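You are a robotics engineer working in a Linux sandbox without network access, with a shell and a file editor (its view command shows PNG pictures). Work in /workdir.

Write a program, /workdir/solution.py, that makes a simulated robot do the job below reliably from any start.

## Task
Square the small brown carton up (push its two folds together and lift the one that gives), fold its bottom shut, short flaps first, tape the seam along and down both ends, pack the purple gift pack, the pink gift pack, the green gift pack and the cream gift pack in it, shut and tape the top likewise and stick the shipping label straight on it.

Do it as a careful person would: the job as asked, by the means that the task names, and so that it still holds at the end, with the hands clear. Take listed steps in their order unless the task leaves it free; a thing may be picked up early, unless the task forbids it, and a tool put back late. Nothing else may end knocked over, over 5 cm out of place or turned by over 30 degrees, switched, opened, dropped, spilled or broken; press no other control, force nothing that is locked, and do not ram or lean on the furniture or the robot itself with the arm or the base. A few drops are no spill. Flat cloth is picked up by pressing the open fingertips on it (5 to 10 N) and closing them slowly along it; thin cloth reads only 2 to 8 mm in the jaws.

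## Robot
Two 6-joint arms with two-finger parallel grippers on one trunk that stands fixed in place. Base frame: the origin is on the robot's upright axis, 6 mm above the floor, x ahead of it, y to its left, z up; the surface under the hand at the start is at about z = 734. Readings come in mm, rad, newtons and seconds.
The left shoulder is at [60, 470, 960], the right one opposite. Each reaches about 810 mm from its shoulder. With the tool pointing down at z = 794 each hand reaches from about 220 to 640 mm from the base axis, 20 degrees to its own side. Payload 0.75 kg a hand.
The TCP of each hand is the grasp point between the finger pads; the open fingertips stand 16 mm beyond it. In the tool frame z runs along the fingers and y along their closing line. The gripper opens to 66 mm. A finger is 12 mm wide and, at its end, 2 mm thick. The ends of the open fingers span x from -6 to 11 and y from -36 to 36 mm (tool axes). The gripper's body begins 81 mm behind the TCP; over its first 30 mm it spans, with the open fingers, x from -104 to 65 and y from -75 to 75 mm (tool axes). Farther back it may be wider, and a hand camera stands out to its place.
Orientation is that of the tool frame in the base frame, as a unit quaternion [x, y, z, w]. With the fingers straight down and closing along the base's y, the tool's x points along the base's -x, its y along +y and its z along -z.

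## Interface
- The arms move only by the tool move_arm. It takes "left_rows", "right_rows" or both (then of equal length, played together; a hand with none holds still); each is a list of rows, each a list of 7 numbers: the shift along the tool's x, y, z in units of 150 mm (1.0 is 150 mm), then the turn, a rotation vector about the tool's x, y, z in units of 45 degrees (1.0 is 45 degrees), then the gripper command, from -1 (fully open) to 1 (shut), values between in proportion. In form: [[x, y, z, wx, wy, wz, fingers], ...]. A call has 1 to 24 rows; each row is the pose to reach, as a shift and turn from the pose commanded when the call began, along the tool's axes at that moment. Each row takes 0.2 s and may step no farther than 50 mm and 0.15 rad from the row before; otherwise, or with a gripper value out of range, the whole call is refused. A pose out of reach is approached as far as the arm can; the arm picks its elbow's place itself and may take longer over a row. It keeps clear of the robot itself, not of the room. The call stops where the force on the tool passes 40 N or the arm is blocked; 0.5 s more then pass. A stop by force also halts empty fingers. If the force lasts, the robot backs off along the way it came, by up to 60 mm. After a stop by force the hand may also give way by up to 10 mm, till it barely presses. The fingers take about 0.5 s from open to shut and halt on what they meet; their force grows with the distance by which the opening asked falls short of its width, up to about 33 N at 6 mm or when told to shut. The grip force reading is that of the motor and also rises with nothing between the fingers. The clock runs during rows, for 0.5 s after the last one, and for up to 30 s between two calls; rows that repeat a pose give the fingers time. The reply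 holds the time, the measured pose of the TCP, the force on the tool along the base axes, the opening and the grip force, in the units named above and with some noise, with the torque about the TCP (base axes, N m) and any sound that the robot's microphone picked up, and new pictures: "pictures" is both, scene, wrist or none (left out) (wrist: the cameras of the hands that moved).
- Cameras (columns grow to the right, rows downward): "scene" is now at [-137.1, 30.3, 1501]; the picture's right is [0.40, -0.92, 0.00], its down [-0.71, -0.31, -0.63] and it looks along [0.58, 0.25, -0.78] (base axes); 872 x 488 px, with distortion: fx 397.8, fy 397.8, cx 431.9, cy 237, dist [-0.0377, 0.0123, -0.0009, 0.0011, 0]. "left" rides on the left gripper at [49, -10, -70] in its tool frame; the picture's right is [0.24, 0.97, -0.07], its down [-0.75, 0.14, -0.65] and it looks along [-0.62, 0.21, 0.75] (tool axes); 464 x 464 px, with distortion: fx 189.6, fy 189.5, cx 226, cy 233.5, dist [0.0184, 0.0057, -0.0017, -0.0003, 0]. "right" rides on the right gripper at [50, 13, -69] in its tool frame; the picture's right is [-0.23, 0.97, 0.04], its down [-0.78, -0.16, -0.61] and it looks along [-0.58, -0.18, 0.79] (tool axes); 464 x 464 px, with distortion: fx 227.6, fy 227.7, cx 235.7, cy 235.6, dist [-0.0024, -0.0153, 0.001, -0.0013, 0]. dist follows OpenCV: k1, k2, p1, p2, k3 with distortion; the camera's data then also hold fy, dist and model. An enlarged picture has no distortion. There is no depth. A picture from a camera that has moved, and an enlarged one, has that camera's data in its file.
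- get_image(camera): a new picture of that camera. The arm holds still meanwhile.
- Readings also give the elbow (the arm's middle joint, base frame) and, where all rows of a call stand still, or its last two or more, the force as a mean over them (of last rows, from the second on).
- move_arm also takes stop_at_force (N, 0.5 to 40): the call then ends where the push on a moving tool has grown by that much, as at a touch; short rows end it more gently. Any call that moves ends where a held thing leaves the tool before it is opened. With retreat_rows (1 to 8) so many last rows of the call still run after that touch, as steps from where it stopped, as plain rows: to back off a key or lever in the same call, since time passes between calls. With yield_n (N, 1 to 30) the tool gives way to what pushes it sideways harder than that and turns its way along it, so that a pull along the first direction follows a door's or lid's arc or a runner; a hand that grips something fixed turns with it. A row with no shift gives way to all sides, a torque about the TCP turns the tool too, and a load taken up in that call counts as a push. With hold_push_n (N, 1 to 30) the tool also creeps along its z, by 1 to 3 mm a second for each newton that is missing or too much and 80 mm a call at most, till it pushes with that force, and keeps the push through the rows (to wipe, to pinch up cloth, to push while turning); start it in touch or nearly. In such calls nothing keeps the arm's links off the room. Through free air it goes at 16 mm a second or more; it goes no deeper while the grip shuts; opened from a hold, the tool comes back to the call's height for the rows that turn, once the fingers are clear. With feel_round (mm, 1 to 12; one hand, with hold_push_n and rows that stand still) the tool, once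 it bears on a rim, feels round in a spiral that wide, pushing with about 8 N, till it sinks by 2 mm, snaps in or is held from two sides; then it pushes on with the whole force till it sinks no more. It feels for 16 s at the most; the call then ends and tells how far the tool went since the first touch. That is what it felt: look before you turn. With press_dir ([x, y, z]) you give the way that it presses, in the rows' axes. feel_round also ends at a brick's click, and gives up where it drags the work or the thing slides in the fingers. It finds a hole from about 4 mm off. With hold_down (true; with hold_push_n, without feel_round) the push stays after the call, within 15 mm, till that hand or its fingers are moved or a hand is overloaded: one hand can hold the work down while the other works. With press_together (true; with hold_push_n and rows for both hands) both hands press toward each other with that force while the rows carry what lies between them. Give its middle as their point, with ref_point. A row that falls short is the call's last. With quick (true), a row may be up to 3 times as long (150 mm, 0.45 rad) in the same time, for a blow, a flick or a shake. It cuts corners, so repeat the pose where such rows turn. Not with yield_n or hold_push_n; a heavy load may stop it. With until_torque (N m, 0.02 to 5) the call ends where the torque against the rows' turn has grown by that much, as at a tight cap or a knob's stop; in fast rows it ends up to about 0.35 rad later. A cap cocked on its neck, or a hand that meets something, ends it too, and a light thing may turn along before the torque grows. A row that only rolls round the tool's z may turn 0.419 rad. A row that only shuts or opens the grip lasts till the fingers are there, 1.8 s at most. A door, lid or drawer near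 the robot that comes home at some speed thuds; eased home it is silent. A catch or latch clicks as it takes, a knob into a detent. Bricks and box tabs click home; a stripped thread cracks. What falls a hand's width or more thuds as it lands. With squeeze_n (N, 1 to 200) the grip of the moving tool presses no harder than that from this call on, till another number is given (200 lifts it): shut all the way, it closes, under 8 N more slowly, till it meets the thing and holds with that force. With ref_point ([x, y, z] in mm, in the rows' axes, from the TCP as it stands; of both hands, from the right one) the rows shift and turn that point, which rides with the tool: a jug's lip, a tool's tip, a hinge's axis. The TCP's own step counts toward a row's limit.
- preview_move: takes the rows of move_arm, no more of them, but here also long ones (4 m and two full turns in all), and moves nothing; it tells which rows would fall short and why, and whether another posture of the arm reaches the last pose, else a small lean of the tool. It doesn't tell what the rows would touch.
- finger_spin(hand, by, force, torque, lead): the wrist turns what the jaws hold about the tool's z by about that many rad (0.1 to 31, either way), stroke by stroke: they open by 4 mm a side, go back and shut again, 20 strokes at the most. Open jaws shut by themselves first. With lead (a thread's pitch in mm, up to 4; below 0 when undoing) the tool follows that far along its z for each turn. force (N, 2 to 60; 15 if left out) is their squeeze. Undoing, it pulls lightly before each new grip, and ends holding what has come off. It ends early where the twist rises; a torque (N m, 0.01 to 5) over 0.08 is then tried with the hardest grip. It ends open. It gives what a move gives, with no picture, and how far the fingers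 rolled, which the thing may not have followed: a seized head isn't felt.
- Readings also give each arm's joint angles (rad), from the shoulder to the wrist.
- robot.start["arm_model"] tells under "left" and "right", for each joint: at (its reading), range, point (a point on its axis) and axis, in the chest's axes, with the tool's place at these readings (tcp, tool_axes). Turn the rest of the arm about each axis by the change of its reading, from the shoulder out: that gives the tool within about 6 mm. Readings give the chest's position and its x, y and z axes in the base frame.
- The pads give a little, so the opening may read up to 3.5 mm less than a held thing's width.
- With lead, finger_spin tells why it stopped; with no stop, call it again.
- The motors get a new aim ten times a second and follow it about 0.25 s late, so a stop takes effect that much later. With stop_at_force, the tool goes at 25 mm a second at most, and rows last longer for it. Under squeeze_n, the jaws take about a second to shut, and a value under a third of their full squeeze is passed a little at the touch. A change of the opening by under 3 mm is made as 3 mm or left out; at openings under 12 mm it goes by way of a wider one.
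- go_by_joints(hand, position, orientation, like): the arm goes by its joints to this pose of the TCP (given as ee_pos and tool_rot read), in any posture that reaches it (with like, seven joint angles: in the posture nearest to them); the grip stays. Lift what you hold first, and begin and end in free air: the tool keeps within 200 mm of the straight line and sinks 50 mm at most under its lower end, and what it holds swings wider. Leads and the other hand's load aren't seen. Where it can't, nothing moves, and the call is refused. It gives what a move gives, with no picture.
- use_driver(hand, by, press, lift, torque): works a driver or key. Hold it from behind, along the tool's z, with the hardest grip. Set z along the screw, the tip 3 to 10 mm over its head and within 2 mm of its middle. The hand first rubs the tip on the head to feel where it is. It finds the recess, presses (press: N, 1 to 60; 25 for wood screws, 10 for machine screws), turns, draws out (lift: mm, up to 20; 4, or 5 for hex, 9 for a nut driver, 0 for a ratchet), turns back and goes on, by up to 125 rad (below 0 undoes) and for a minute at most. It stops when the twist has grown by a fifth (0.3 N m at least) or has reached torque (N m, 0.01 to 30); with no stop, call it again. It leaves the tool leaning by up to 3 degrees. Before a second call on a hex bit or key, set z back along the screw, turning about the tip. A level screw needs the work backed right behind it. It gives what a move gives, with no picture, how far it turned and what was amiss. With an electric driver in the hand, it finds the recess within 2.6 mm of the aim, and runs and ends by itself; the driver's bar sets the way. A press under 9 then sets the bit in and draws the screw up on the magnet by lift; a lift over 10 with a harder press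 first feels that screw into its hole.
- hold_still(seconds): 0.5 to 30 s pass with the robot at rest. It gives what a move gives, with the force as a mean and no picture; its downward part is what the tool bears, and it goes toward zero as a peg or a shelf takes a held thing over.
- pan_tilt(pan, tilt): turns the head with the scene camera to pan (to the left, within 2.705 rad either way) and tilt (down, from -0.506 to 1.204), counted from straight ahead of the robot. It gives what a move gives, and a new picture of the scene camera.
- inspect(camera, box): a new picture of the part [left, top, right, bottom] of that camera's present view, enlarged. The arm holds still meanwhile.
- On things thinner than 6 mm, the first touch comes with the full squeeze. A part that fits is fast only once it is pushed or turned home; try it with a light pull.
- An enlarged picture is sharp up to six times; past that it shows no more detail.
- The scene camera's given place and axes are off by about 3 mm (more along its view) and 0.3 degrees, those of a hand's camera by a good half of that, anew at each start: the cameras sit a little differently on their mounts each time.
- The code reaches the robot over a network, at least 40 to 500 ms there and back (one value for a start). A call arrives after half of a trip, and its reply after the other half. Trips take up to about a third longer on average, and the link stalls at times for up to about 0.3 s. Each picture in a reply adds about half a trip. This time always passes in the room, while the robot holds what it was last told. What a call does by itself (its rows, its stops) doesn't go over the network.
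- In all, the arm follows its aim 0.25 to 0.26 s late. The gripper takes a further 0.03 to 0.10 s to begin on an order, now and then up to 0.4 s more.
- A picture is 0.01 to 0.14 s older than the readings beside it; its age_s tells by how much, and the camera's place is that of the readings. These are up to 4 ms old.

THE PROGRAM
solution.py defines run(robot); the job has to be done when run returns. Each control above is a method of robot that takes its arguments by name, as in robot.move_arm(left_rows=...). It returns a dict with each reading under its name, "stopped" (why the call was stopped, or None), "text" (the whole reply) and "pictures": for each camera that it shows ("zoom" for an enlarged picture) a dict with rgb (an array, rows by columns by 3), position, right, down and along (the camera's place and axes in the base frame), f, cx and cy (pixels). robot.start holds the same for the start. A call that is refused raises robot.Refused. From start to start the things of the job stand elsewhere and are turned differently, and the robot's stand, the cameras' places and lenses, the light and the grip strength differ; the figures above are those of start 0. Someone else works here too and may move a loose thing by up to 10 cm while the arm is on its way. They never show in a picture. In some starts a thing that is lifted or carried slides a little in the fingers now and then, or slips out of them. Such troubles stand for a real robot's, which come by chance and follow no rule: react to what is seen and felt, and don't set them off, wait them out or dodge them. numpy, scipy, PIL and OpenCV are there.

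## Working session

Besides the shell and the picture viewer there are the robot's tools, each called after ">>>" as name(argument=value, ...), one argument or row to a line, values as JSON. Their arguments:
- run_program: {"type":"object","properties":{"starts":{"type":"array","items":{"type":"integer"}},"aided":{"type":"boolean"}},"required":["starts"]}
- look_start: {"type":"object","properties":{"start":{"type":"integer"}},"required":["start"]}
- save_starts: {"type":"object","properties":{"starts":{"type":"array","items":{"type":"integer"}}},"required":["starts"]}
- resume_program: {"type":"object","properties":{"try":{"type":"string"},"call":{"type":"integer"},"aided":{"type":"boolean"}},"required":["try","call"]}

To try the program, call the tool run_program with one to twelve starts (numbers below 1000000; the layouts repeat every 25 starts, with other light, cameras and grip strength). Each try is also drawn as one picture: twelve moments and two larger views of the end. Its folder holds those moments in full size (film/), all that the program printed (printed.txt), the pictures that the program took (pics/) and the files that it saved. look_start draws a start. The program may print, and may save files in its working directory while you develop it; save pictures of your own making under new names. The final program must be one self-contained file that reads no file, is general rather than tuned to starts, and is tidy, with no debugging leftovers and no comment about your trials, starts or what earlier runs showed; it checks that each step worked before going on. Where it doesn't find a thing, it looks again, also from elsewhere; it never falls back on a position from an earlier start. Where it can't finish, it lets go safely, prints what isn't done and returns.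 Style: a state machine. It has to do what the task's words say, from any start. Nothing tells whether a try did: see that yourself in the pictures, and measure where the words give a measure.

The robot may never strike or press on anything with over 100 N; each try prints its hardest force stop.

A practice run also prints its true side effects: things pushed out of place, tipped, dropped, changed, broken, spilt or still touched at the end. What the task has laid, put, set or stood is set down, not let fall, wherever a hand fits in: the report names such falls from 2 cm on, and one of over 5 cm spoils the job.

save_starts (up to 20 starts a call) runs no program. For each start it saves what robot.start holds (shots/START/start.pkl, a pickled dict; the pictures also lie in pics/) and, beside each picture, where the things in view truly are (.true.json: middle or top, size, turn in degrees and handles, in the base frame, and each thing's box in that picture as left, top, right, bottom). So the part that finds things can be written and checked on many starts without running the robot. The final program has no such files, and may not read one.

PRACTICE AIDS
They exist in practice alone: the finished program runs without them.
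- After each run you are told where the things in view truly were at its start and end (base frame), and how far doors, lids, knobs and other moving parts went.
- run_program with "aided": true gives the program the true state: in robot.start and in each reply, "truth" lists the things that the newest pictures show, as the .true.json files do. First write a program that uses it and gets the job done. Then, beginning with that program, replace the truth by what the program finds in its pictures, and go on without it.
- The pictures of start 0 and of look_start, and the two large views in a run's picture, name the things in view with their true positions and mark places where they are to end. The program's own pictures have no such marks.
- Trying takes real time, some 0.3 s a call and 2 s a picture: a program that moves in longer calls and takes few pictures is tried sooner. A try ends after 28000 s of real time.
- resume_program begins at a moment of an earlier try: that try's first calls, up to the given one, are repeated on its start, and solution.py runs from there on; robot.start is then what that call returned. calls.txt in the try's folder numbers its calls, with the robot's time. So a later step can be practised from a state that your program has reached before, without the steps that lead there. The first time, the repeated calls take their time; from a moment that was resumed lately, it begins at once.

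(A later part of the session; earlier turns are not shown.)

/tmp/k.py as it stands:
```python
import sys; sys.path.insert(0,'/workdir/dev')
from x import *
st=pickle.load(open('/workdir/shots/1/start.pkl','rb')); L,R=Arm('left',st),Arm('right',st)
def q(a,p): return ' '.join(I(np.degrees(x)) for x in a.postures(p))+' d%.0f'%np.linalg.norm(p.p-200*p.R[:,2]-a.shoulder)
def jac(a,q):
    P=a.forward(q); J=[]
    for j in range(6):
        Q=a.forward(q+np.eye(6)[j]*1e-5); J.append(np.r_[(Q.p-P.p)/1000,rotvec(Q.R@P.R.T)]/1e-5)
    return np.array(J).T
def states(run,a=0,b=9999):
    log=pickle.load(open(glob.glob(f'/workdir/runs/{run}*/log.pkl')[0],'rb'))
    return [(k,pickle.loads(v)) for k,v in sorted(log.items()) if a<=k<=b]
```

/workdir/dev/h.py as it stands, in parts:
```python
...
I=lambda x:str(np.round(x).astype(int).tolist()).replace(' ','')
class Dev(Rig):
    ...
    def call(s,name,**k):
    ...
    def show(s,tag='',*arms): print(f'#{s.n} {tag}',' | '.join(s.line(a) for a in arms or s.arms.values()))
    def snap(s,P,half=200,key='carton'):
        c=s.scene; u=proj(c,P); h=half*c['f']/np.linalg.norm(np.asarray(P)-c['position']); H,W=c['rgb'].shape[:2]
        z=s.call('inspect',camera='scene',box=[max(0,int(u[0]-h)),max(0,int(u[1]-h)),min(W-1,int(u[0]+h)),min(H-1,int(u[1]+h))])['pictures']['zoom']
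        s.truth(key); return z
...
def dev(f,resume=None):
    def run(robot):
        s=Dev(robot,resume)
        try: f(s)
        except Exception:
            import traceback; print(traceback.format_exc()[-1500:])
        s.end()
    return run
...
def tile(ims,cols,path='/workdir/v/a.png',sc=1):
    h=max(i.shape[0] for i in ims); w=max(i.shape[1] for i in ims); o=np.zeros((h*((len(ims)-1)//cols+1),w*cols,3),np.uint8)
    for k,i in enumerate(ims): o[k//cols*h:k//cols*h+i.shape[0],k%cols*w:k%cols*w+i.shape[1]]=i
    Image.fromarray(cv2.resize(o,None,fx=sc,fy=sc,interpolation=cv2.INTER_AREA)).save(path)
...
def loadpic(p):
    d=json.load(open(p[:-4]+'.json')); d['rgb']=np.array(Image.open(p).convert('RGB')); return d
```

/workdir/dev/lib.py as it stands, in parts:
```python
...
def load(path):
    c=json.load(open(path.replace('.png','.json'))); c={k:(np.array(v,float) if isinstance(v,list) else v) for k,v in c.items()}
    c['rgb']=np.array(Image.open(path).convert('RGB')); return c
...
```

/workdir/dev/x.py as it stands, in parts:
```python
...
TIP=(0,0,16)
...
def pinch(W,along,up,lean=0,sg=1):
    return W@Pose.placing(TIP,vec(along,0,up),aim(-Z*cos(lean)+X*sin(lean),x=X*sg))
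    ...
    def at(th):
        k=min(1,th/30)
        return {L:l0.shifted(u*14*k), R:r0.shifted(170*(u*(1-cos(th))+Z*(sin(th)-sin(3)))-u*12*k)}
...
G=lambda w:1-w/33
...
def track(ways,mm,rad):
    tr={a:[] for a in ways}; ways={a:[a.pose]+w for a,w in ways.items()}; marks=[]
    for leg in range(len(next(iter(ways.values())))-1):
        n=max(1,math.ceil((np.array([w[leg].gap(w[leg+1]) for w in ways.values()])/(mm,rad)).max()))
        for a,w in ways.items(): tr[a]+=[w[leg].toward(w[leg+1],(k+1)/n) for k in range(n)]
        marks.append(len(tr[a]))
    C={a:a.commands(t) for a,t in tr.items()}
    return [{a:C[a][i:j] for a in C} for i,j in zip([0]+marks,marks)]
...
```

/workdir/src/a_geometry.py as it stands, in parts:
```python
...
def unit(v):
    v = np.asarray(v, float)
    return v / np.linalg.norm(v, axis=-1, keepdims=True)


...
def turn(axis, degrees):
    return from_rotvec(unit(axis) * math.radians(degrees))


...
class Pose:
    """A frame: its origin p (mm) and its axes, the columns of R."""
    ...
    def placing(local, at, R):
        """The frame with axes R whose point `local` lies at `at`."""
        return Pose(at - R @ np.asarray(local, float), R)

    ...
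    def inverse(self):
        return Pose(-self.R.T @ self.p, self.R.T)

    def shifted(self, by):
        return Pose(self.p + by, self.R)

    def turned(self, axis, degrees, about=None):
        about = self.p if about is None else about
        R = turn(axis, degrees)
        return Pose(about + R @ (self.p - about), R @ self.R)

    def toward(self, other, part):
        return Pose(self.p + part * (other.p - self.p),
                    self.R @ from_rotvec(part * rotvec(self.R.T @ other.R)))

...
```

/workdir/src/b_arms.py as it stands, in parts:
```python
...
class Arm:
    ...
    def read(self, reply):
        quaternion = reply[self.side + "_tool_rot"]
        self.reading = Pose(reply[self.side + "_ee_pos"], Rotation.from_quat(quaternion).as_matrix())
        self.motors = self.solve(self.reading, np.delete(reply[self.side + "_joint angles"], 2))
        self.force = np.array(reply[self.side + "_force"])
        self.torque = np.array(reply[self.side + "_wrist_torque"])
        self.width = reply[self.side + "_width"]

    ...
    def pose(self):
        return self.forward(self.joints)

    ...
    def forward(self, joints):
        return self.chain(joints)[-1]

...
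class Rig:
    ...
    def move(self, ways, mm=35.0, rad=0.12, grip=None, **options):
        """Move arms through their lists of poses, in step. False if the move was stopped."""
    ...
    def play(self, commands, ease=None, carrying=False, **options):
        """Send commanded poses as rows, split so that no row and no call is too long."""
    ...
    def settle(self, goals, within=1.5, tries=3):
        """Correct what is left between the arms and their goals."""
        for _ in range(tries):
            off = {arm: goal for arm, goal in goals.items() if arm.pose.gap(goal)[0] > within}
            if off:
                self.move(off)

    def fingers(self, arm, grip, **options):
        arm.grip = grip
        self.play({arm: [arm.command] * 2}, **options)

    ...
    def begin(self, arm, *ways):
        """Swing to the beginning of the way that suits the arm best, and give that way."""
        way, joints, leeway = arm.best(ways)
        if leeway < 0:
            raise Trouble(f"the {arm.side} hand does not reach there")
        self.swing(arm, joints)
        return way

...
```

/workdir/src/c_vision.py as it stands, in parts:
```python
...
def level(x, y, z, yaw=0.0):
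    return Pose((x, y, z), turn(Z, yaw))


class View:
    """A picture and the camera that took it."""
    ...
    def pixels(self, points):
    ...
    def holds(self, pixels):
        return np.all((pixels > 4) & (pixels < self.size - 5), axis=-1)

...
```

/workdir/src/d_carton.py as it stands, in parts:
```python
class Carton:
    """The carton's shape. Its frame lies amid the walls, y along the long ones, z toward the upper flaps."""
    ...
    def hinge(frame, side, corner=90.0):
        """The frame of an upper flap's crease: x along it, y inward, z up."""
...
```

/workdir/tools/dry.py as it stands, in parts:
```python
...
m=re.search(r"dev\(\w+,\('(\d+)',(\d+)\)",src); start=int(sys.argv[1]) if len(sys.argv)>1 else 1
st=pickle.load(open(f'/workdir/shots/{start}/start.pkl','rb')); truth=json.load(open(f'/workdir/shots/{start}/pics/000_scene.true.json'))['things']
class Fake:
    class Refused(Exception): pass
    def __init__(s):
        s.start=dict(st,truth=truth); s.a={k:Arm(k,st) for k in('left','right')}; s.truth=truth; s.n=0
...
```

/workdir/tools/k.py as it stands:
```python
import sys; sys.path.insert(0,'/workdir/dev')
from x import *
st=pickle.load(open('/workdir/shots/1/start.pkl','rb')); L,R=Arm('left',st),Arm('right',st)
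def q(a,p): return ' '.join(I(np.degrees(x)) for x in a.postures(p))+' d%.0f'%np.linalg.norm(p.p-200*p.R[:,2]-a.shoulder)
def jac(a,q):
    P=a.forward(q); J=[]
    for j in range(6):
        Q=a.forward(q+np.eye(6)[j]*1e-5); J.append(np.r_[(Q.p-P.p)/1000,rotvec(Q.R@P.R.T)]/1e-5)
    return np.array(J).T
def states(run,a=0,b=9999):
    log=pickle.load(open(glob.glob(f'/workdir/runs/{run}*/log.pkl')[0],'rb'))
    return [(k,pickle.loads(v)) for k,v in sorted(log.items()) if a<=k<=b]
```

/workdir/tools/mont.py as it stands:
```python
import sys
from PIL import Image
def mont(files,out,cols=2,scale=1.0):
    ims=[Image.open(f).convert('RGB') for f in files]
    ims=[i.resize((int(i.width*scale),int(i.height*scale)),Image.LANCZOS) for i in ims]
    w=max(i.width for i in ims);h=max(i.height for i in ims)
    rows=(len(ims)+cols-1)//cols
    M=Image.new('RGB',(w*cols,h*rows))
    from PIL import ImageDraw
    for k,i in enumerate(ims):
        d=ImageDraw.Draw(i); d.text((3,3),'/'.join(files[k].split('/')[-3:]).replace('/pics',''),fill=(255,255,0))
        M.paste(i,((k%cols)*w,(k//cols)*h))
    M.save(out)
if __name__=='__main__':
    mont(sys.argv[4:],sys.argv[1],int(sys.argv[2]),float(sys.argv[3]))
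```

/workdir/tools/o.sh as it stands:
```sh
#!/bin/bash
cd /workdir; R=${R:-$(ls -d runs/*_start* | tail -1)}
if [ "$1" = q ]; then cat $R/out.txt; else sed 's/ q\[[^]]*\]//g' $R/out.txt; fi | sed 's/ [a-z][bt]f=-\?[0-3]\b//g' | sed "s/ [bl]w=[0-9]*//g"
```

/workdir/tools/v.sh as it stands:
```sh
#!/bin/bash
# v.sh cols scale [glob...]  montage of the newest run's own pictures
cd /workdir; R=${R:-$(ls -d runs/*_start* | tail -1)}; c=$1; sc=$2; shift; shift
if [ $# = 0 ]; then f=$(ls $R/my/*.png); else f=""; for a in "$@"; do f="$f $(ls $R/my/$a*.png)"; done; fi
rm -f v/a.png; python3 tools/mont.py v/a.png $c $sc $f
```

>>> resume_program(
  try="070_start1",
  call=147,
  aided=true,
)

```text
start 1: the program ran to its end; ended at 337 s after 45 calls; force stops 0; side effects: none; picture: runs/075_start1/film.png
truly, at the start (base frame, mm): small brown carton middle [378.0, 60.0, 737.0], turned -99.0 degrees; purple gift pack middle [364.0, 347.0, 752.0], turned -127.0 degrees; small brown carton inside top [334.0, 67.0, 824.0], turned -99.0 degrees; pink gift pack middle [479.0, 327.0, 752.0], turned -82.0 degrees; green gift pack middle [597.0, 325.0, 752.0], turned -115.0 degrees; cream gift pack middle [710.0, 328.0, 752.0], turned -96.0 degrees; shipping label middle [672.0, -265.0, 811.0], turned -93.0 degrees; small brown carton back wall middle [352.0, -108.0, 747.0], turned to 178.0 degrees (shut 90.0, open 0.0); small brown carton back bottom flap middle [260.0, -94.0, 747.0], turned to 0.0 degrees (shut 90.0, open 0.0); small brown carton back top flap middle [445.0, -122.0, 747.0], turned to 0.0 degrees (shut 90.0, open 0.0); small brown carton left wall middle [383.0, 95.0, 744.0], turned to 2.0 degrees (shut 90.0, open 0.0); small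 brown carton front bottom flap middle [285.0, 74.0, 737.0], turned to 0.0 degrees (shut 90.0, open 0.0); small brown carton front top flap middle [471.0, 46.0, 737.0], turned to 0.0 degrees (shut 90.0, open 0.0); small brown carton left bottom flap middle [294.0, 108.0, 744.0], turned to 0.0 degrees (shut 90.0, open 0.0); small brown carton left top flap middle [472.0, 81.0, 744.0], turned to 0.0 degrees (shut 90.0, open 0.0); red tape gun middle [443.0, -438.0, 765.0], turned 4.0 degrees
truly, at the end (base frame, mm): small brown carton middle [407.0, 2.0, 872.0], turned -26.0 degrees; purple gift pack middle [364.0, 347.0, 752.0], turned -127.0 degrees; small brown carton inside top [446.0, 79.0, 917.0], turned -26.0 degrees; pink gift pack middle [479.0, 327.0, 752.0], turned -82.0 degrees; green gift pack middle [597.0, 325.0, 752.0], turned -115.0 degrees; cream gift pack middle [710.0, 328.0, 752.0], turned -96.0 degrees; shipping label middle [672.0, -265.0, 811.0], turned -93.0 degrees; small brown carton front bottom flap middle [427.0, 40.0, 922.0], turned to 90.2 degrees (shut 90.0, open 0.0); small brown carton left bottom flap middle [378.0, 111.0, 919.0], turned to 89.9 degrees (shut 90.0, open 0.0); small brown carton right bottom flap middle [520.0, 44.0, 919.0], turned to 89.9 degrees (shut 90.0, open 0.0); small brown carton back bottom flap middle [471.0, 115.0, 923.0], turned to 90.0 degrees (shut 90.0, open 0.0); small brown carton front top flap middle [409.0, 5.0, 778.0], turned to 4.7 degrees (shut 90.0, open 0.0); small brown carton right wall middle [558.0, 24.0, 872.0], turned to 87.7 degrees (shut 90.0, open 0.0); small brown carton left wall middle [340.0, 132.0, 872.0], turned to 87.7 degrees (shut 90.0, open 0.0); small brown carton back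 wall middle [490.0, 154.0, 872.0], turned to 92.3 degrees (shut 90.0, open 0.0); small brown carton right top flap middle [558.0, 24.0, 782.0], turned to 0.4 degrees (shut 90.0, open 0.0)
truly, parts that move: small brown carton back wall turns from 90 (shut) to 0 (open) degrees: 178 at the start, 92.3 to 178 on the way, 92.3 at the end; small brown carton back bottom flap turns from 90 (shut) to 0 (open) degrees: 0 at the start, 0 to 90.1 on the way, 90 at the end; small brown carton back top flap turns from 90 (shut) to 0 (open) degrees: 0 at the start, -1.5 to 4.4 on the way, -1.5 at the end; small brown carton left wall turns from 90 (shut) to 0 (open) degrees: 2 at the start, 2 to 87.7 on the way, 87.7 at the end; small brown carton front bottom flap turns from 90 (shut) to 0 (open) degrees: 0 at the start, 0 to 90.2 on the way, 90.2 at the end; small brown carton front top flap turns from 90 (shut) to 0 (open) degrees: 0 at the start, -10.7 to 16.9 on the way, 4.7 at the end; small brown carton left bottom flap turns from 90 (shut) to 0 (open) degrees: 0 at the start, 0 to 89.9 on the way, 89.9 at the end; small brown carton left top flap turns from 90 (shut) to 0 (open) degrees: 0 at the start, -0.1 to 0.1 on the way, -0.1 at the end
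```

```bash
cd /workdir; tools/o.sh
```

```text
0 | 8: 30/36 h-2 | 16: 74/35 h4 | 24: 34/38 h1 | 34: -1/38 h5
45 | 8: -11/41 h0 | 16: -21/39 h3 | 24: -21/39 h2 | 34: -16/39 h3
Traceback (most recent call last):
  File "/workdir/dev/h.py", line 55, in run
    try: f(s)
         ~^^^
  File "solution.py", line 9, in f
    s.begin(L,[P(10,40),P(40,0)]); o=[]
    ~~~~~~~^^^^^^^^^^^^^^^^^^^^^^
  File "/workdir/src/b_arms.py", line 215, in begin
    raise Trouble(f"the {arm.side} hand does not reach there")
h.Trouble: the right hand does not reach there
```

```bash
cd /workdir; cat >> dev/x.py <<'E'
def flip(s,tilt=10,bite=17,w=0,psi=55,to=(0,0,0)):
    L,R=s.left,s.right; F,th=s.m['F']; V=F.R[:,0]; c=F@vec(0,0,-27); K={L:1,R:-1}
    def P(a,out,h,roll):
        z=-K[a]*V*cos(tilt)-Z*sin(tilt)
        return Pose.placing((2,0,16),c+K[a]*V*(89+out)+Z*h+vec(*to)*roll/180,turn(z,-K[a]*(roll+psi))@aim(z,x=Z))
    for a in K: s.begin(a,[P(a,50,60,0),P(a,0,0,0)]+[P(a,0,75,r) for r in(0,45,90,135,180)]+[P(a,0,-30,180)])
    s.move({a:P(a,12,0,0) for a in K},grip=G(w),mm=20); s.settle({a:P(a,12,0,0) for a in K},3); s.show()
    W=[(-bite,0,0),(-bite,78,0)]+[(-bite,78,r) for r in range(45,181,45)]+[(-bite,-31,180)]
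    for part in track({a:[P(a,*x) for x in W] for a in K},10,.1):
        assert s.play(part); print('%.0f %.1f'%((L.force-R.force)@V/2,(L.pose@TIP-R.pose@TIP)@V),I(F.R.T@(L.pose@TIP-c)),I(F.R.T@(R.pose@TIP-c)),end=' '); s.snap(c+Z*40,230)
    s.move({a:[P(a,15,-28,180),P(a,50,100,180)] for a in K},mm=10); s.snap(c,200)
E
cat > solution.py <<'E'
import sys; sys.path.insert(0,'/workdir/dev')
from x import *
def f(s):
    flip(s)
run=dev(f,('070',147))
E
V=1 python3 tools/dry.py | head -3
```

```text
dry ok
#152  l p[441,82,846] e[0,0,0] F[0,0,0] w3 q[24,56,75,-98,-84,-76] | r p[342,-127,849] e[0,0,0] F[0,0,0] w3 q[40,33,138,-26,-73,-122]
```

>>> resume_program(
  try="070_start1",
  call=147,
  aided=true,
)

```text
start 1: the program ran to its end; ended at 306 s after 21 calls; force stops 0; side effects: none; picture: runs/076_start1/film.png
truly, at the start (base frame, mm): small brown carton middle [378.0, 60.0, 737.0], turned -99.0 degrees; purple gift pack middle [364.0, 347.0, 752.0], turned -127.0 degrees; small brown carton inside top [334.0, 67.0, 824.0], turned -99.0 degrees; pink gift pack middle [479.0, 327.0, 752.0], turned -82.0 degrees; green gift pack middle [597.0, 325.0, 752.0], turned -115.0 degrees; cream gift pack middle [710.0, 328.0, 752.0], turned -96.0 degrees; shipping label middle [672.0, -265.0, 811.0], turned -93.0 degrees; small brown carton back wall middle [352.0, -108.0, 747.0], turned to 178.0 degrees (shut 90.0, open 0.0); small brown carton back bottom flap middle [260.0, -94.0, 747.0], turned to 0.0 degrees (shut 90.0, open 0.0); small brown carton back top flap middle [445.0, -122.0, 747.0], turned to 0.0 degrees (shut 90.0, open 0.0); small brown carton left wall middle [383.0, 95.0, 744.0], turned to 2.0 degrees (shut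 90.0, open 0.0); small brown carton front bottom flap middle [285.0, 74.0, 737.0], turned to 0.0 degrees (shut 90.0, open 0.0); small brown carton front top flap middle [471.0, 46.0, 737.0], turned to 0.0 degrees (shut 90.0, open 0.0); small brown carton left bottom flap middle [294.0, 108.0, 744.0], turned to 0.0 degrees (shut 90.0, open 0.0); small brown carton left top flap middle [472.0, 81.0, 744.0], turned to 0.0 degrees (shut 90.0, open 0.0); red tape gun middle [443.0, -438.0, 765.0], turned 4.0 degrees
truly, at the end (base frame, mm): small brown carton middle [367.0, -101.0, 788.0], turned 155.0 degrees; purple gift pack middle [364.0, 347.0, 752.0], turned -127.0 degrees; small brown carton inside top [404.0, -22.0, 743.0], turned 155.0 degrees; pink gift pack middle [479.0, 327.0, 752.0], turned -82.0 degrees; green gift pack middle [597.0, 325.0, 752.0], turned -115.0 degrees; cream gift pack middle [710.0, 328.0, 752.0], turned -96.0 degrees; shipping label middle [672.0, -265.0, 811.0], turned -93.0 degrees; small brown carton back top flap middle [434.0, 58.0, 882.0], turned to 1.4 degrees (shut 90.0, open 0.0); small brown carton front top flap middle [366.0, -102.0, 882.0], turned to -1.3 degrees (shut 90.0, open 0.0); small brown carton back wall middle [435.0, 59.0, 788.0], turned to 92.3 degrees (shut 90.0, open 0.0); small brown carton right top flap middle [290.0, 31.0, 878.0], turned to 0.1 degrees (shut 90.0, open 0.0); small brown carton left top flap middle [511.0, -73.0, 878.0], turned to -0.0 degrees (shut 90.0, open 0.0); small brown carton back bottom flap middle [416.0, 20.0, 737.0], turned to 90.0 degrees (shut 90.0, open 0.0); small brown carton front bottom flap middle [385.0, -62.0, 737.0], turned to 90.1 degrees (shut 90.0, open 0.0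); small brown carton right wall middle [290.0, 31.0, 788.0], turned to 87.7 degrees (shut 90.0, open 0.0); small brown carton left wall middle [511.0, -73.0, 788.0], turned to 87.7 degrees (shut 90.0, open 0.0)
truly, parts that move: small brown carton back wall turns from 90 (shut) to 0 (open) degrees: 178 at the start, 92.3 to 178 on the way, 92.3 at the end; small brown carton back bottom flap turns from 90 (shut) to 0 (open) degrees: 0 at the start, 0 to 90.1 on the way, 90 at the end; small brown carton back top flap turns from 90 (shut) to 0 (open) degrees: 0 at the start, -0.4 to 1.9 on the way, 1.4 at the end; small brown carton left wall turns from 90 (shut) to 0 (open) degrees: 2 at the start, 2 to 87.7 on the way, 87.7 at the end; small brown carton front bottom flap turns from 90 (shut) to 0 (open) degrees: 0 at the start, 0 to 90.2 on the way, 90.1 at the end; small brown carton front top flap turns from 90 (shut) to 0 (open) degrees: 0 at the start, -2.6 to 1.2 on the way, -1.3 at the end; small brown carton left bottom flap turns from 90 (shut) to 0 (open) degrees: 0 at the start, 0 to 89.9 on the way, 89.9 at the end; small brown carton left top flap turns from 90 (shut) to 0 (open) degrees: 0 at the start, 0 to 0 on the way, -0 at the end
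```

```bash
cd /workdir; tools/o.sh | sed 's/ .bf=90//g'; tools/v.sh 4 0.4
```

```text
#152  l p[440,83,844] e[-8,2,-28] F[2,-2,-3] w0.0 | r p[341,-129,846] e[-5,-3,-11] F[-2,-3,-1] w0.0
26 178.5 [100,-12,-3] [-78,-2,-2] #154 TRUTH [ [362,-91,872] yaw -29.0 tilt 90] rw=88
14 177.7 [100,-10,71] [-78,-4,65] #156 TRUTH [ [363,-93,939] yaw -27.0 tilt 87] rw=88
14 176.4 [99,-8,70] [-77,-2,65] #158 TRUTH [ [379,-102,933] yaw -26.0 tilt 89] rw=88
17 176.5 [99,-9,70] [-78,-1,65] #160 TRUTH [ [388,-107,914] yaw -7.0 tilt 89] rw=88
14 176.7 [98,-11,74] [-79,-2,64] #162 TRUTH [ [384,-105,892] yaw 151.0 tilt 88] rw=88
13 176.1 [97,-12,76] [-79,-2,63] #164 TRUTH [ [370,-96,881] yaw 153.0 tilt 87] rw=88
23 177.7 [100,-14,-26] [-78,-3,-32] #166 TRUTH [ [369,-96,788] yaw 154.0 tilt 90] rw=88
#168 TRUTH [ [367,-101,788] yaw 155.0 tilt 90] rw=88
```

View /workdir/v/a.png

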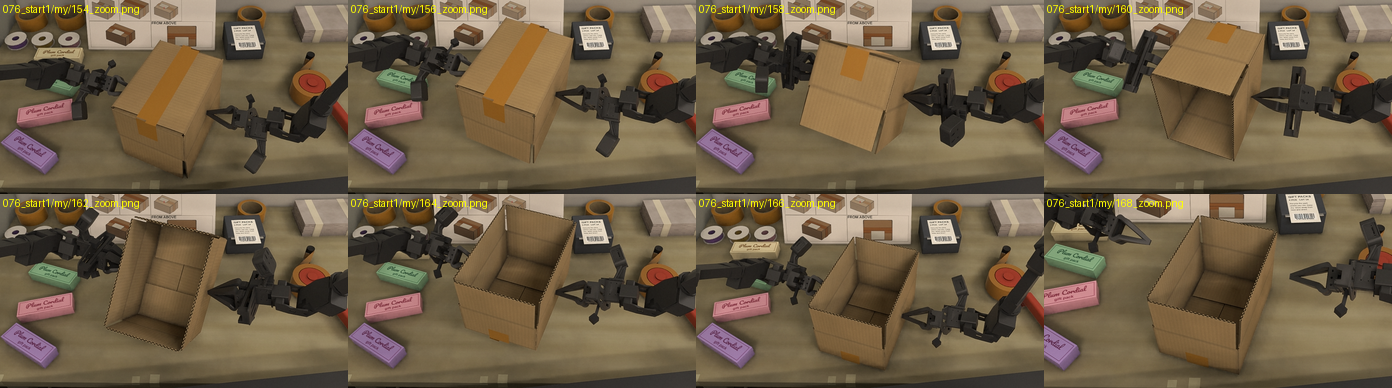

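```bash
cd /workdir
cat >> dev/x.py <<'E'
FAKE=lambda s:type(s.robot).__name__=='Fake'
frame1=frame
def frame(s):
    t=s.T['small brown carton']
    if t['centre'][2]>830 or t['centre'][2]<760: return frame1(s)
    y=turn(Z,t['yaw'])@X; V=np.cross(y,Z); th=92.3
    return Pose(vec(*t['centre'])+86.8*(V*sin(th)-y*cos(th)),aim(Z,y=y)),th
def spread(s,deg=60):
    L,R=s.left,s.right; F,th=frame(s); sides={L:'back',R:'front'}; W={}
    def P(a,ph,r,sg): return Carton.hinge(F,sides[a],th)@Pose(R=turn(X,ph))@pinch(Pose(),0,r,-20 if a is L else 0,sg)
    for a in sides: W[a]=s.begin(a,*[[P(a,0,125,sg),P(a,0,50,sg)]+[P(a,deg*k/4,50,sg) for k in(1,2,3,4,3,2)]+[P(a,deg/2,125,sg)] for sg in(1,-1)])
    s.move({a:W[a][1] for a in W},grip=G(45),mm=15); s.move({a:W[a][1] for a in W},grip=SHUT); s.fingers(R,SHUT); s.show()
    s.move({a:W[a][2:6] for a in W},mm=6); s.show(); s.snap(F.p+Z*50)
    s.move({a:W[a][6:8] for a in W},mm=6); s.move({a:W[a][7] for a in W},grip=OPEN); s.move({a:W[a][8] for a in W},mm=15); s.snap(F.p+Z*50)
E
cat > solution.py <<'E'
import sys; sys.path.insert(0,'/workdir/dev')
from x import *
def f(s):
    spread(s,65); s.call('pan_tilt',pan=.2,tilt=.8)
    for k,t in s.T.items():
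        if 'gift' in k: print(t)
run=dev(f,('076',168))
E
V=1 python3 tools/dry.py | head -3
```

```text
dry ok
#173  l p[430,60,913] e[0,0,0] F[0,0,0] w3 q[51,30,78,-11,54,31] | r p[368,-100,912] e[0,0,0] F[0,0,0] w3 q[50,27,79,0,72,75]
#174  l p[456,115,868] e[0,0,0] F[0,0,0] w3 q[23,38,98,87,60,-50] | r p[343,-156,867] e[0,0,0] F[0,0,0] w3 q[36,17,142,144,47,-76]
```

>>> resume_program(
  try="076_start1",
  call=168,
  aided=true,
)

```text
start 1: the program ran to its end; ended at 331 s after 12 calls; force stops 0; side effects: none; picture: runs/077_start1/film.png
truly, at the start (base frame, mm): small brown carton middle [378.0, 60.0, 737.0], turned -99.0 degrees; purple gift pack middle [364.0, 347.0, 752.0], turned -127.0 degrees; small brown carton inside top [334.0, 67.0, 824.0], turned -99.0 degrees; pink gift pack middle [479.0, 327.0, 752.0], turned -82.0 degrees; green gift pack middle [597.0, 325.0, 752.0], turned -115.0 degrees; cream gift pack middle [710.0, 328.0, 752.0], turned -96.0 degrees; shipping label middle [672.0, -265.0, 811.0], turned -93.0 degrees; small brown carton back wall middle [352.0, -108.0, 747.0], turned to 178.0 degrees (shut 90.0, open 0.0); small brown carton back bottom flap middle [260.0, -94.0, 747.0], turned to 0.0 degrees (shut 90.0, open 0.0); small brown carton back top flap middle [445.0, -122.0, 747.0], turned to 0.0 degrees (shut 90.0, open 0.0); small brown carton left wall middle [383.0, 95.0, 744.0], turned to 2.0 degrees (shut 90.0, open 0.0); small brown carton front bottom flap middle [285.0, 74.0, 737.0], turned to 0.0 degrees (shut 90.0, open 0.0); small brown carton front top flap middle [471.0, 46.0, 737.0], turned to 0.0 degrees (shut 90.0, open 0.0); small brown carton left bottom flap middle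 [294.0, 108.0, 744.0], turned to 0.0 degrees (shut 90.0, open 0.0); small brown carton left top flap middle [472.0, 81.0, 744.0], turned to 0.0 degrees (shut 90.0, open 0.0); red tape gun middle [443.0, -438.0, 765.0], turned 4.0 degrees
truly, at the end (base frame, mm): small brown carton middle [369.0, -104.0, 788.0], turned 156.0 degrees; purple gift pack middle [364.0, 347.0, 752.0], turned -127.0 degrees; small brown carton inside top [404.0, -25.0, 743.0], turned 156.0 degrees; pink gift pack middle [479.0, 327.0, 752.0], turned -82.0 degrees; green gift pack middle [597.0, 325.0, 752.0], turned -115.0 degrees; cream gift pack middle [710.0, 328.0, 752.0], turned -96.0 degrees; shipping label middle [672.0, -265.0, 811.0], turned -93.0 degrees; small brown carton front top flap middle [360.0, -124.0, 876.0], turned to -30.7 degrees (shut 90.0, open 0.0); small brown carton back top flap middle [443.0, 78.0, 876.0], turned to -31.2 degrees (shut 90.0, open 0.0); small brown carton back wall middle [434.0, 57.0, 788.0], turned to 92.3 degrees (shut 90.0, open 0.0); small brown carton right top flap middle [290.0, 26.0, 878.0], turned to 0.1 degrees (shut 90.0, open 0.0); small brown carton left top flap middle [513.0, -73.0, 878.0], turned to -0.0 degrees (shut 90.0, open 0.0); small brown carton front bottom flap middle [387.0, -65.0, 737.0], turned to 90.1 degrees (shut 90.0, open 0.0); small brown carton back bottom flap middle [416.0, 18.0, 737.0], turned to 90.0 degrees (shut 90.0, open 0.0); small brown carton right wall middle [290.0, 26.0, 788.0], turned to 87.7 degrees (shut 90.0, open 0.0); small brown carton left wall middle [513.0, -73.0, 788.0], turned to 87.7 degrees (shut 90.0, open 0.0)
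truly, parts that move: small brown carton back wall turns from 90 (shut) to 0 (open) degrees: 178 at the start, 92.3 to 178 on the way, 92.3 at the end; small brown carton back bottom flap turns from 90 (shut) to 0 (open) degrees: 0 at the start, 0 to 90.1 on the way, 90 at the end; small brown carton back top flap turns from 90 (shut) to 0 (open) degrees: 0 at the start, -63.4 to 1.9 on the way, -31.2 at the end; small brown carton left wall turns from 90 (shut) to 0 (open) degrees: 2 at the start, 2 to 87.7 on the way, 87.7 at the end; small brown carton front bottom flap turns from 90 (shut) to 0 (open) degrees: 0 at the start, 0 to 90.2 on the way, 90.1 at the end; small brown carton front top flap turns from 90 (shut) to 0 (open) degrees: 0 at the start, -62.6 to 1.2 on the way, -30.7 at the end; small brown carton left bottom flap turns from 90 (shut) to 0 (open) degrees: 0 at the start, 0 to 89.9 on the way, 89.9 at the end; small brown carton left top flap turns from 90 (shut) to 0 (open) degrees: 0 at the start, 0 to 0 on the way, -0 at the end
```

```bash
cd /workdir; tools/o.sh | sed 's/ .bf=90//g'; tools/v.sh 3 0.55
```

```text
#173  l p[429,62,900] e[-2,2,-21] F[4,-5,0] w2.6 | r p[365,-100,901] e[-3,-2,-18] F[5,6,2] w2.2
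#174  l p[450,113,864] e[-6,-2,-4] F[-4,-2,3] w2.6 | r p[339,-152,867] e[-3,5,1] F[0,5,4] w2.6
#175 TRUTH [ [370,-103,788] yaw 156.0 tilt 90] btf=-63 ftf=-63 rw=88
#179 TRUTH [ [369,-104,788] yaw 156.0 tilt 90] btf=-31 ftf=-31 rw=88
{'name': 'purple gift pack', 'centre': [364.0, 347.0, 752.0], 'size': [143.0, 49.0, 32.0], 'yaw': -127.0, 'tilt': 0, 'foot_top_z': [736.0, 768.0]}
{'name': 'pink gift pack', 'centre': [479.0, 327.0, 752.0], 'size': [143.0, 49.0, 32.0], 'yaw': -82.0, 'tilt': 0, 'foot_top_z': [736.0, 768.0]}
{'name': 'green gift pack', 'centre': [597.0, 325.0, 752.0], 'size': [143.0, 49.0, 32.0], 'yaw': -115.0, 'tilt': 0, 'foot_top_z': [736.0, 768.0]}
{'name': 'cream gift pack', 'centre': [710.0, 328.0, 752.0], 'size': [143.0, 49.0, 32.0], 'yaw': -96.0, 'tilt': 0, 'foot_top_z': [736.0, 768.0]}
```

View /workdir/v/a.png

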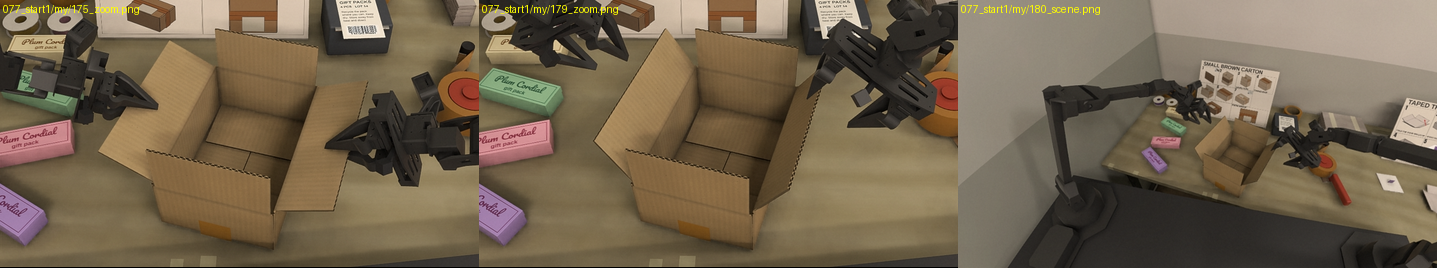

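```bash
cd /workdir
python3 - <<'E'
exec(open('tools/k.py').read())
# platform front edge from several head poses
rays=[]
for k in range(12):
    c=pickle.load(open(f'shots/{k}/start.pkl','rb'))['pictures']
    for n in('scene','right','left'):
        v=View(c[n]); y={'scene':100,'right':v.frame.p[1]+120,'left':250}[n]
        xs=np.arange(60,300,.5); P=np.stack([xs,0*xs+y,0*xs+833],-1); px=v.pixels(P); g=v.at(px)[:,0]*v.holds(px)
        d=np.diff(ndimage.gaussian_filter1d(g,2)); i=d.argmax(); rays.append((k,n,I(v.frame.p),xs[i]))
print(*[r for r in rays if r[1]=='scene'],sep=' '); print([r[3] for r in rays if r[1]!='scene'])
E
```

```text
(0, 'scene', '[-137,30,1501]', np.float64(213.5)) (1, 'scene', '[-139,6,1492]', np.float64(209.0)) (2, 'scene', '[-137,45,1512]', np.float64(187.5)) (3, 'scene', '[-131,3,1500]', np.float64(203.0)) (4, 'scene', '[-139,11,1492]', np.float64(177.5)) (5, 'scene', '[-126,3,1509]', np.float64(212.0)) (6, 'scene', '[-133,6,1499]', np.float64(181.0)) (7, 'scene', '[-141,23,1493]', np.float64(181.5)) (8, 'scene', '[-137,23,1497]', np.float64(193.0)) (9, 'scene', '[-131,14,1502]', np.float64(179.5)) (10, 'scene', '[-128,16,1509]', np.float64(179.0)) (11, 'scene', '[-138,3,1492]', np.float64(177.5))
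[np.float64(232.5), np.float64(284.5), np.float64(298.0), np.float64(60.0), np.float64(224.0), np.float64(276.0), np.float64(60.0), np.float64(60.0), np.float64(226.5), np.float64(60.0), np.float64(263.5), np.float64(236.5), np.float64(294.0), np.float64(60.0), np.float64(235.5), np.float64(204.0), np.float64(232.0), np.float64(237.5), np.float64(233.0), np.float64(251.0), np.float64(60.0), np.float64(60.0), np.float64(272.0), np.float64(60.0)]
```

```bash
cd /workdir; python3 - <<'E'
exec(open('tools/k.py').read())
ims=[]
for p in ['runs/070_start1/my/149_right.png']:
    c=loadpic(p); A=c['arms']['right']; rd=Pose(A['p'],A['R']); tr=R.forward(np.array(A['q']))
    v=View(c); v.frame=tr@rd.inverse()@v.frame; sc=4
    im=cv2.resize((255*(c['rgb']/255)**.5).astype(np.uint8),None,fx=sc,fy=sc,interpolation=cv2.INTER_CUBIC)
    for (x,z),col in(((178,833),(255,0,0)),((194,800),(0,255,0)),((213,760),(0,0,255))):
        for y in range(-100,600,25): cv2.circle(im,tuple(int(t) for t in (v.pixels(vec(x,y,z))+.5)*sc),1,col,-1)
    ims.append(im[860:1260,400:1060])
tile(ims,1)
E
```

```text
(no output)
```

View /workdir/v/a.png

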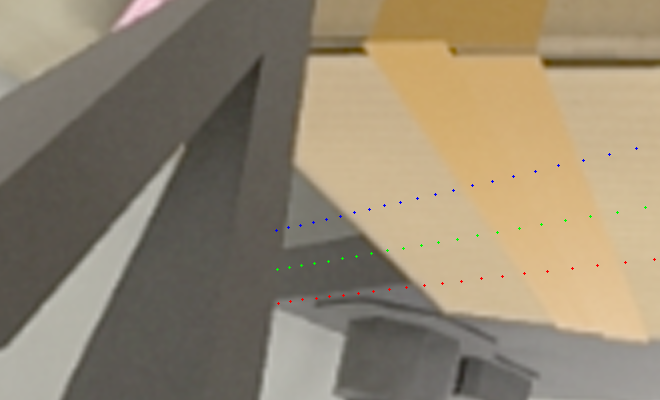

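```bash
cd /workdir
cat >> dev/x.py <<'E'
def spread(s,deg=65,to=(385,-15),yaw=-25):
    L,R=s.left,s.right; F,th=frame(s); sides={L:'back',R:'front'}; W={}; F1=level(*to,F.p[2],90+yaw)
    def P(F,a,ph,r,sg): return Carton.hinge(F,sides[a],th)@Pose(R=turn(X,ph))@pinch(Pose(),0,r,-20 if a is L else 0,sg)
    for a in sides: W[a]=s.begin(a,*[[P(F,a,0,125,sg),P(F,a,0,50,sg)]+[P(F.toward(F1,k/4),a,deg*k/4,50,sg) for k in(1,2,3,4)]+[P(F1,a,deg*k/4,r,sg) for k,r in((3,50),(2,50),(2,125))] for sg in(1,-1)])
    s.move({a:W[a][1] for a in W},grip=G(45),mm=15); s.move({a:W[a][1] for a in W},grip=SHUT); s.fingers(R,SHUT)
    s.move({a:W[a][2:8] for a in W},mm=6); s.move({a:W[a][7] for a in W},grip=OPEN); s.move({a:W[a][8] for a in W},mm=15); s.move({R:R.pose.shifted(-Y*200+Z*60)}); s.snap(F.p+Z*50)
def pack(s,name,along,layer,roll1,sq=14):
    L=s.left; t=s.T[name+' gift pack']; c=vec(*t['centre']); h=t['size'][2]; w=t['size'][1]; F,th=frame(s)
    H=Pose.placing((2,0,16),(-14,0,9-h/2),aim(-Z*cos(12)-X*sin(12),x=X)); ways=[]
    for k in(0,180):
        K=level(*c,t['yaw']+k)
        if K.R[1,0]<-.3: continue
        sg=np.sign((c-L.shoulder)@K.R[:,1])
        for roll in range(0,30,3):
            g=(K@H).turned(K.R[:,0],sg*roll,K@H@TIP).shifted(Z*max(0,33*sin(roll)-6)+K.R[:,1]*sg*roll/9)
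            if np.linalg.norm(g@vec(0,0,-200)+Z*50-L.shoulder)<592: break
        ways.append([g.shifted(Z*50),g])
    way=s.begin(L,*ways); s.move({L:way[0]},grip=OPEN); s.settle({L:way[0]},2); assert s.move({L:way[1]},mm=8); s.settle({L:way[1]},2,1)
    s.fingers(L,SHUT,squeeze_n=sq); s.show(f'{name} roll {roll}',L); L.load=1.5
    assert s.move({L:way[0].shifted(unit(L.shoulder-c)*20)},mm=10,carrying=True)
    P=lambda al,z,r:F@Pose((0,al,-45+h/2+layer*h+z+w/2*sin(abs(r))),turn(X,r))@H
    top=P(along*.55,190-layer*h,0).turned(F.R[:,1],15)
    assert s.move({L:[Pose((400,280,1000),L.pose.toward(top,.5).R),top.shifted(F.R[:,0]*60+Z*20),top,P(along*.55,110-layer*h,0)]},mm=25,carrying=True); s.settle({L:P(along*.55,110-layer*h,0)},2,1); s.snap(F.p+Z*50,170,name)
    print('   held',I((L.pose@H.inverse()).inverse()@vec(*s.T[name+' gift pack']['centre'])))
    assert s.move({L:[P(along,45,roll1),P(along,0,roll1)]},mm=8,carrying=True); s.settle({L:P(along,0,roll1)},2,1); s.show('',L); s.snap(F.p+Z*50,170,name); L.load=0
    s.fingers(L,G(w+7)); s.move({L:[P(along,45,roll1),P(along*.55,110-layer*h,0),top,top.shifted(F.R[:,0]*150+Z*20)]},mm=20); s.snap(F.p+Z*30,170,'gift'); print('   box',I(frame(s)[0].p-F.p))
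E
cat > solution.py <<'E'
import sys; sys.path.insert(0,'/workdir/dev')
from x import *
def f(s):
    spread(s); s.call('pan_tilt',pan=.1,tilt=.8)
    pack(s,'purple',52,0,13); pack(s,'pink',-8,0,8); pack(s,'green',61,1,15); pack(s,'cream',1,1,8)
run=dev(f,('076',168))
E
V=1 python3 tools/dry.py | grep -E 'DRY|dry|Err|roll|Troub'
```

```text
DRY #204 left limit [52,77,13,12,93,-65]
DRY #205 left limit [52,77,13,11,93,-64]
DRY #207 left limit [52,77,13,11,93,-64]
DRY #208 left limit [52,70,13,12,97,-63]
DRY #234 left limit [52,74,13,12,96,-64]
DRY #235 left limit [52,74,13,11,96,-63]
DRY #237 left limit [52,74,13,11,96,-63]
DRY #238 left limit [52,72,13,12,97,-63]
dry ok
#183 purple roll 0 l p[357,336,761] e[0,0,0] F[0,0,0] w3 q[17,24,124,19,38,-125]
#198 pink roll 0 l p[482,314,761] e[0,0,0] F[0,0,0] w3 q[15,35,101,17,40,-79]
#213 green roll 0 l p[592,313,760] e[0,0,0] F[0,0,0] w3 q[12,58,55,13,70,-107]
#228 cream roll 21 l p[709,315,780] e[0,0,0] F[0,0,0] w3 q[10,66,38,13,55,-93]
```

```bash
cd /workdir; sed -i 's/spread(s); /spread(s,65,(370,15)); /' solution.py
```

```text
(no output)
```

>>> resume_program(
  try="076_start1",
  call=168,
  aided=true,
)

```text
start 1: the program ran to its end; ended at 462 s after 84 calls; force stops 0; side effects: none; picture: runs/078_start1/film.png
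truly, at the start (base frame, mm): small brown carton middle [378.0, 60.0, 737.0], turned -99.0 degrees; purple gift pack middle [364.0, 347.0, 752.0], turned -127.0 degrees; small brown carton inside top [334.0, 67.0, 824.0], turned -99.0 degrees; pink gift pack middle [479.0, 327.0, 752.0], turned -82.0 degrees; green gift pack middle [597.0, 325.0, 752.0], turned -115.0 degrees; cream gift pack middle [710.0, 328.0, 752.0], turned -96.0 degrees; shipping label middle [672.0, -265.0, 811.0], turned -93.0 degrees; small brown carton back wall middle [352.0, -108.0, 747.0], turned to 178.0 degrees (shut 90.0, open 0.0); small brown carton back bottom flap middle [260.0, -94.0, 747.0], turned to 0.0 degrees (shut 90.0, open 0.0); small brown carton back top flap middle [445.0, -122.0, 747.0], turned to 0.0 degrees (shut 90.0, open 0.0); small brown carton left wall middle [383.0, 95.0, 744.0], turned to 2.0 degrees (shut 90.0, open 0.0); small brown carton front bottom flap middle [285.0, 74.0, 737.0], turned to 0.0 degrees (shut 90.0, open 0.0); small brown carton front top flap middle [471.0, 46.0, 737.0], turned to 0.0 degrees (shut 90.0, open 0.0); small brown carton left bottom flap middle [294.0, 108.0, 744.0], turned to 0.0 degrees (shut 90.0, open 0.0); small brown carton left top flap middle [472.0, 81.0, 744.0], turned to 0.0 degrees (shut 90.0, open 0.0); red tape gun middle [443.0, -438.0, 765.0], turned 4.0 degrees
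truly, at the end (base frame, mm): small brown carton middle [339.0, -68.0, 788.0], turned 156.0 degrees; purple gift pack middle [316.0, 38.0, 759.0], turned -112.0 degrees; pink gift pack middle [372.0, 10.0, 755.0], turned -114.0 degrees; green gift pack middle [310.0, 41.0, 791.0], turned -115.0 degrees; cream gift pack middle [363.0, 13.0, 789.0], turned -115.0 degrees; shipping label middle [672.0, -265.0, 811.0], turned -93.0 degrees; small brown carton back top flap middle [411.0, 112.0, 877.0], turned to -27.8 degrees (shut 90.0, open 0.0); small brown carton back wall middle [403.0, 93.0, 788.0], turned to 92.3 degrees (shut 90.0, open 0.0); small brown carton right top flap middle [260.0, 62.0, 878.0], turned to 0.1 degrees (shut 90.0, open 0.0); small brown carton left top flap middle [482.0, -37.0, 878.0], turned to -0.0 degrees (shut 90.0, open 0.0); small brown carton back bottom flap middle [386.0, 54.0, 737.0], turned to 90.0 degrees (shut 90.0, open 0.0); small brown carton right wall middle [260.0, 62.0, 788.0], turned to 87.7 degrees (shut 90.0, open 0.0); small brown carton front top flap middle [331.0, -87.0, 877.0], turned to -27.7 degrees (shut 90.0, open 0.0); small brown carton left wall middle [482.0, -37.0, 788.0], turned to 87.7 degrees (shut 90.0, open 0.0); small brown carton left bottom flap middle [442.0, -21.0, 741.0], turned to 89.8 degrees (shut 90.0, open 0.0); small brown carton front bottom flap middle [356.0, -29.0, 737.0], turned to 90.1 degrees (shut 90.0, open 0.0)
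truly, parts that move: small brown carton back wall turns from 90 (shut) to 0 (open) degrees: 178 at the start, 92.3 to 178 on the way, 92.3 at the end; small brown carton back bottom flap turns from 90 (shut) to 0 (open) degrees: 0 at the start, 0 to 90 on the way, 90 at the end; small brown carton back top flap turns from 90 (shut) to 0 (open) degrees: 0 at the start, -44.6 to 1.4 on the way, -27.8 at the end; small brown carton left wall turns from 90 (shut) to 0 (open) degrees: 2 at the start, 2 to 87.7 on the way, 87.7 at the end; small brown carton front bottom flap turns from 90 (shut) to 0 (open) degrees: 0 at the start, 0 to 90.1 on the way, 90.1 at the end; small brown carton front top flap turns from 90 (shut) to 0 (open) degrees: 0 at the start, -44.5 to 1.2 on the way, -27.7 at the end; small brown carton left bottom flap turns from 90 (shut) to 0 (open) degrees: 0 at the start, 0 to 89.8 on the way, 89.8 at the end; small brown carton left top flap turns from 90 (shut) to 0 (open) degrees: 0 at the start, 0 to 0 on the way, -0 at the end
```

```bash
cd /workdir; tools/o.sh | sed 's/ .bf=90//g;s/ gift pack//g'; tools/v.sh 5 0.35 '*zoom'
```

```text
#179 TRUTH [ [338,-68,788] yaw 156.0 tilt 90] btf=-28 ftf=-28 rw=88
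#187 purple roll 0 l p[356,338,759] e[-1,2,-1] F[2,0,7] w48.1
#192 TRUTH [purple [341,25,871] yaw -114.0 tilt 0]
   held [0,3,4]
#194  l p[319,24,772] e[-2,6,-8] F[-6,7,0] w48.1
#195 TRUTH [purple [319,36,767] yaw -115.0 tilt 13]
#198 TRUTH [cream [710,328,752] yaw -96.0 tilt 0] [green [597,325,752] yaw -115.0 tilt 0] [pink [479,327,752] yaw -82.0 tilt 0] [purple [317,38,759] yaw -113.0 tilt 0]
   box [1,0,0]
#205 pink roll 0 l p[480,314,759] e[-6,2,-14] F[3,0,1] w48.1
#210 TRUTH [pink [371,13,869] yaw -114.0 tilt 2]
   held [-1,4,3]
#212  l p[374,-2,768] e[-1,5,-10] F[-7,10,1] w48.1
#213 TRUTH [pink [373,10,760] yaw -114.0 tilt 8]
#216 TRUTH [cream [710,328,752] yaw -96.0 tilt 0] [green [597,325,752] yaw -115.0 tilt 0] [pink [372,11,755] yaw -114.0 tilt 0] [purple [317,38,759] yaw -113.0 tilt 0]
   box [0,0,0]
#224 green roll 0 l p[590,314,755] e[-10,5,-29] F[7,-2,0] w48.1
#229 TRUTH [green [337,27,874] yaw -115.0 tilt 1]
   held [-1,3,9]
#231  l p[312,27,802] e[-4,8,-24] F[-2,2,-3] w48.1
#232 TRUTH [green [313,38,801] yaw -115.0 tilt 15]
#235 TRUTH [cream [710,328,752] yaw -96.0 tilt 0] [green [311,40,791] yaw -115.0 tilt 0] [pink [372,11,755] yaw -114.0 tilt 0] [purple [317,38,759] yaw -113.0 tilt 0]
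   box [0,0,0]
#242 cream roll 21 l p[705,316,764] e[-1,1,-2] F[0,1,7] w55.1
#247 TRUTH [cream [365,12,865] yaw -116.0 tilt 17]
   held [-3,4,-3]
#248  l p[366,2,802] e[-1,2,-3] F[-6,9,5] w49.6
#249 TRUTH [cream [365,12,793] yaw -115.0 tilt 16]
#252 TRUTH [cream [363,13,789] yaw -115.0 tilt 4] [green [310,41,791] yaw -115.0 tilt 0] [pink [372,10,755] yaw -114.0 tilt 0] [purple [316,38,759] yaw -112.0 tilt 0]
   box [0,0,0]
```

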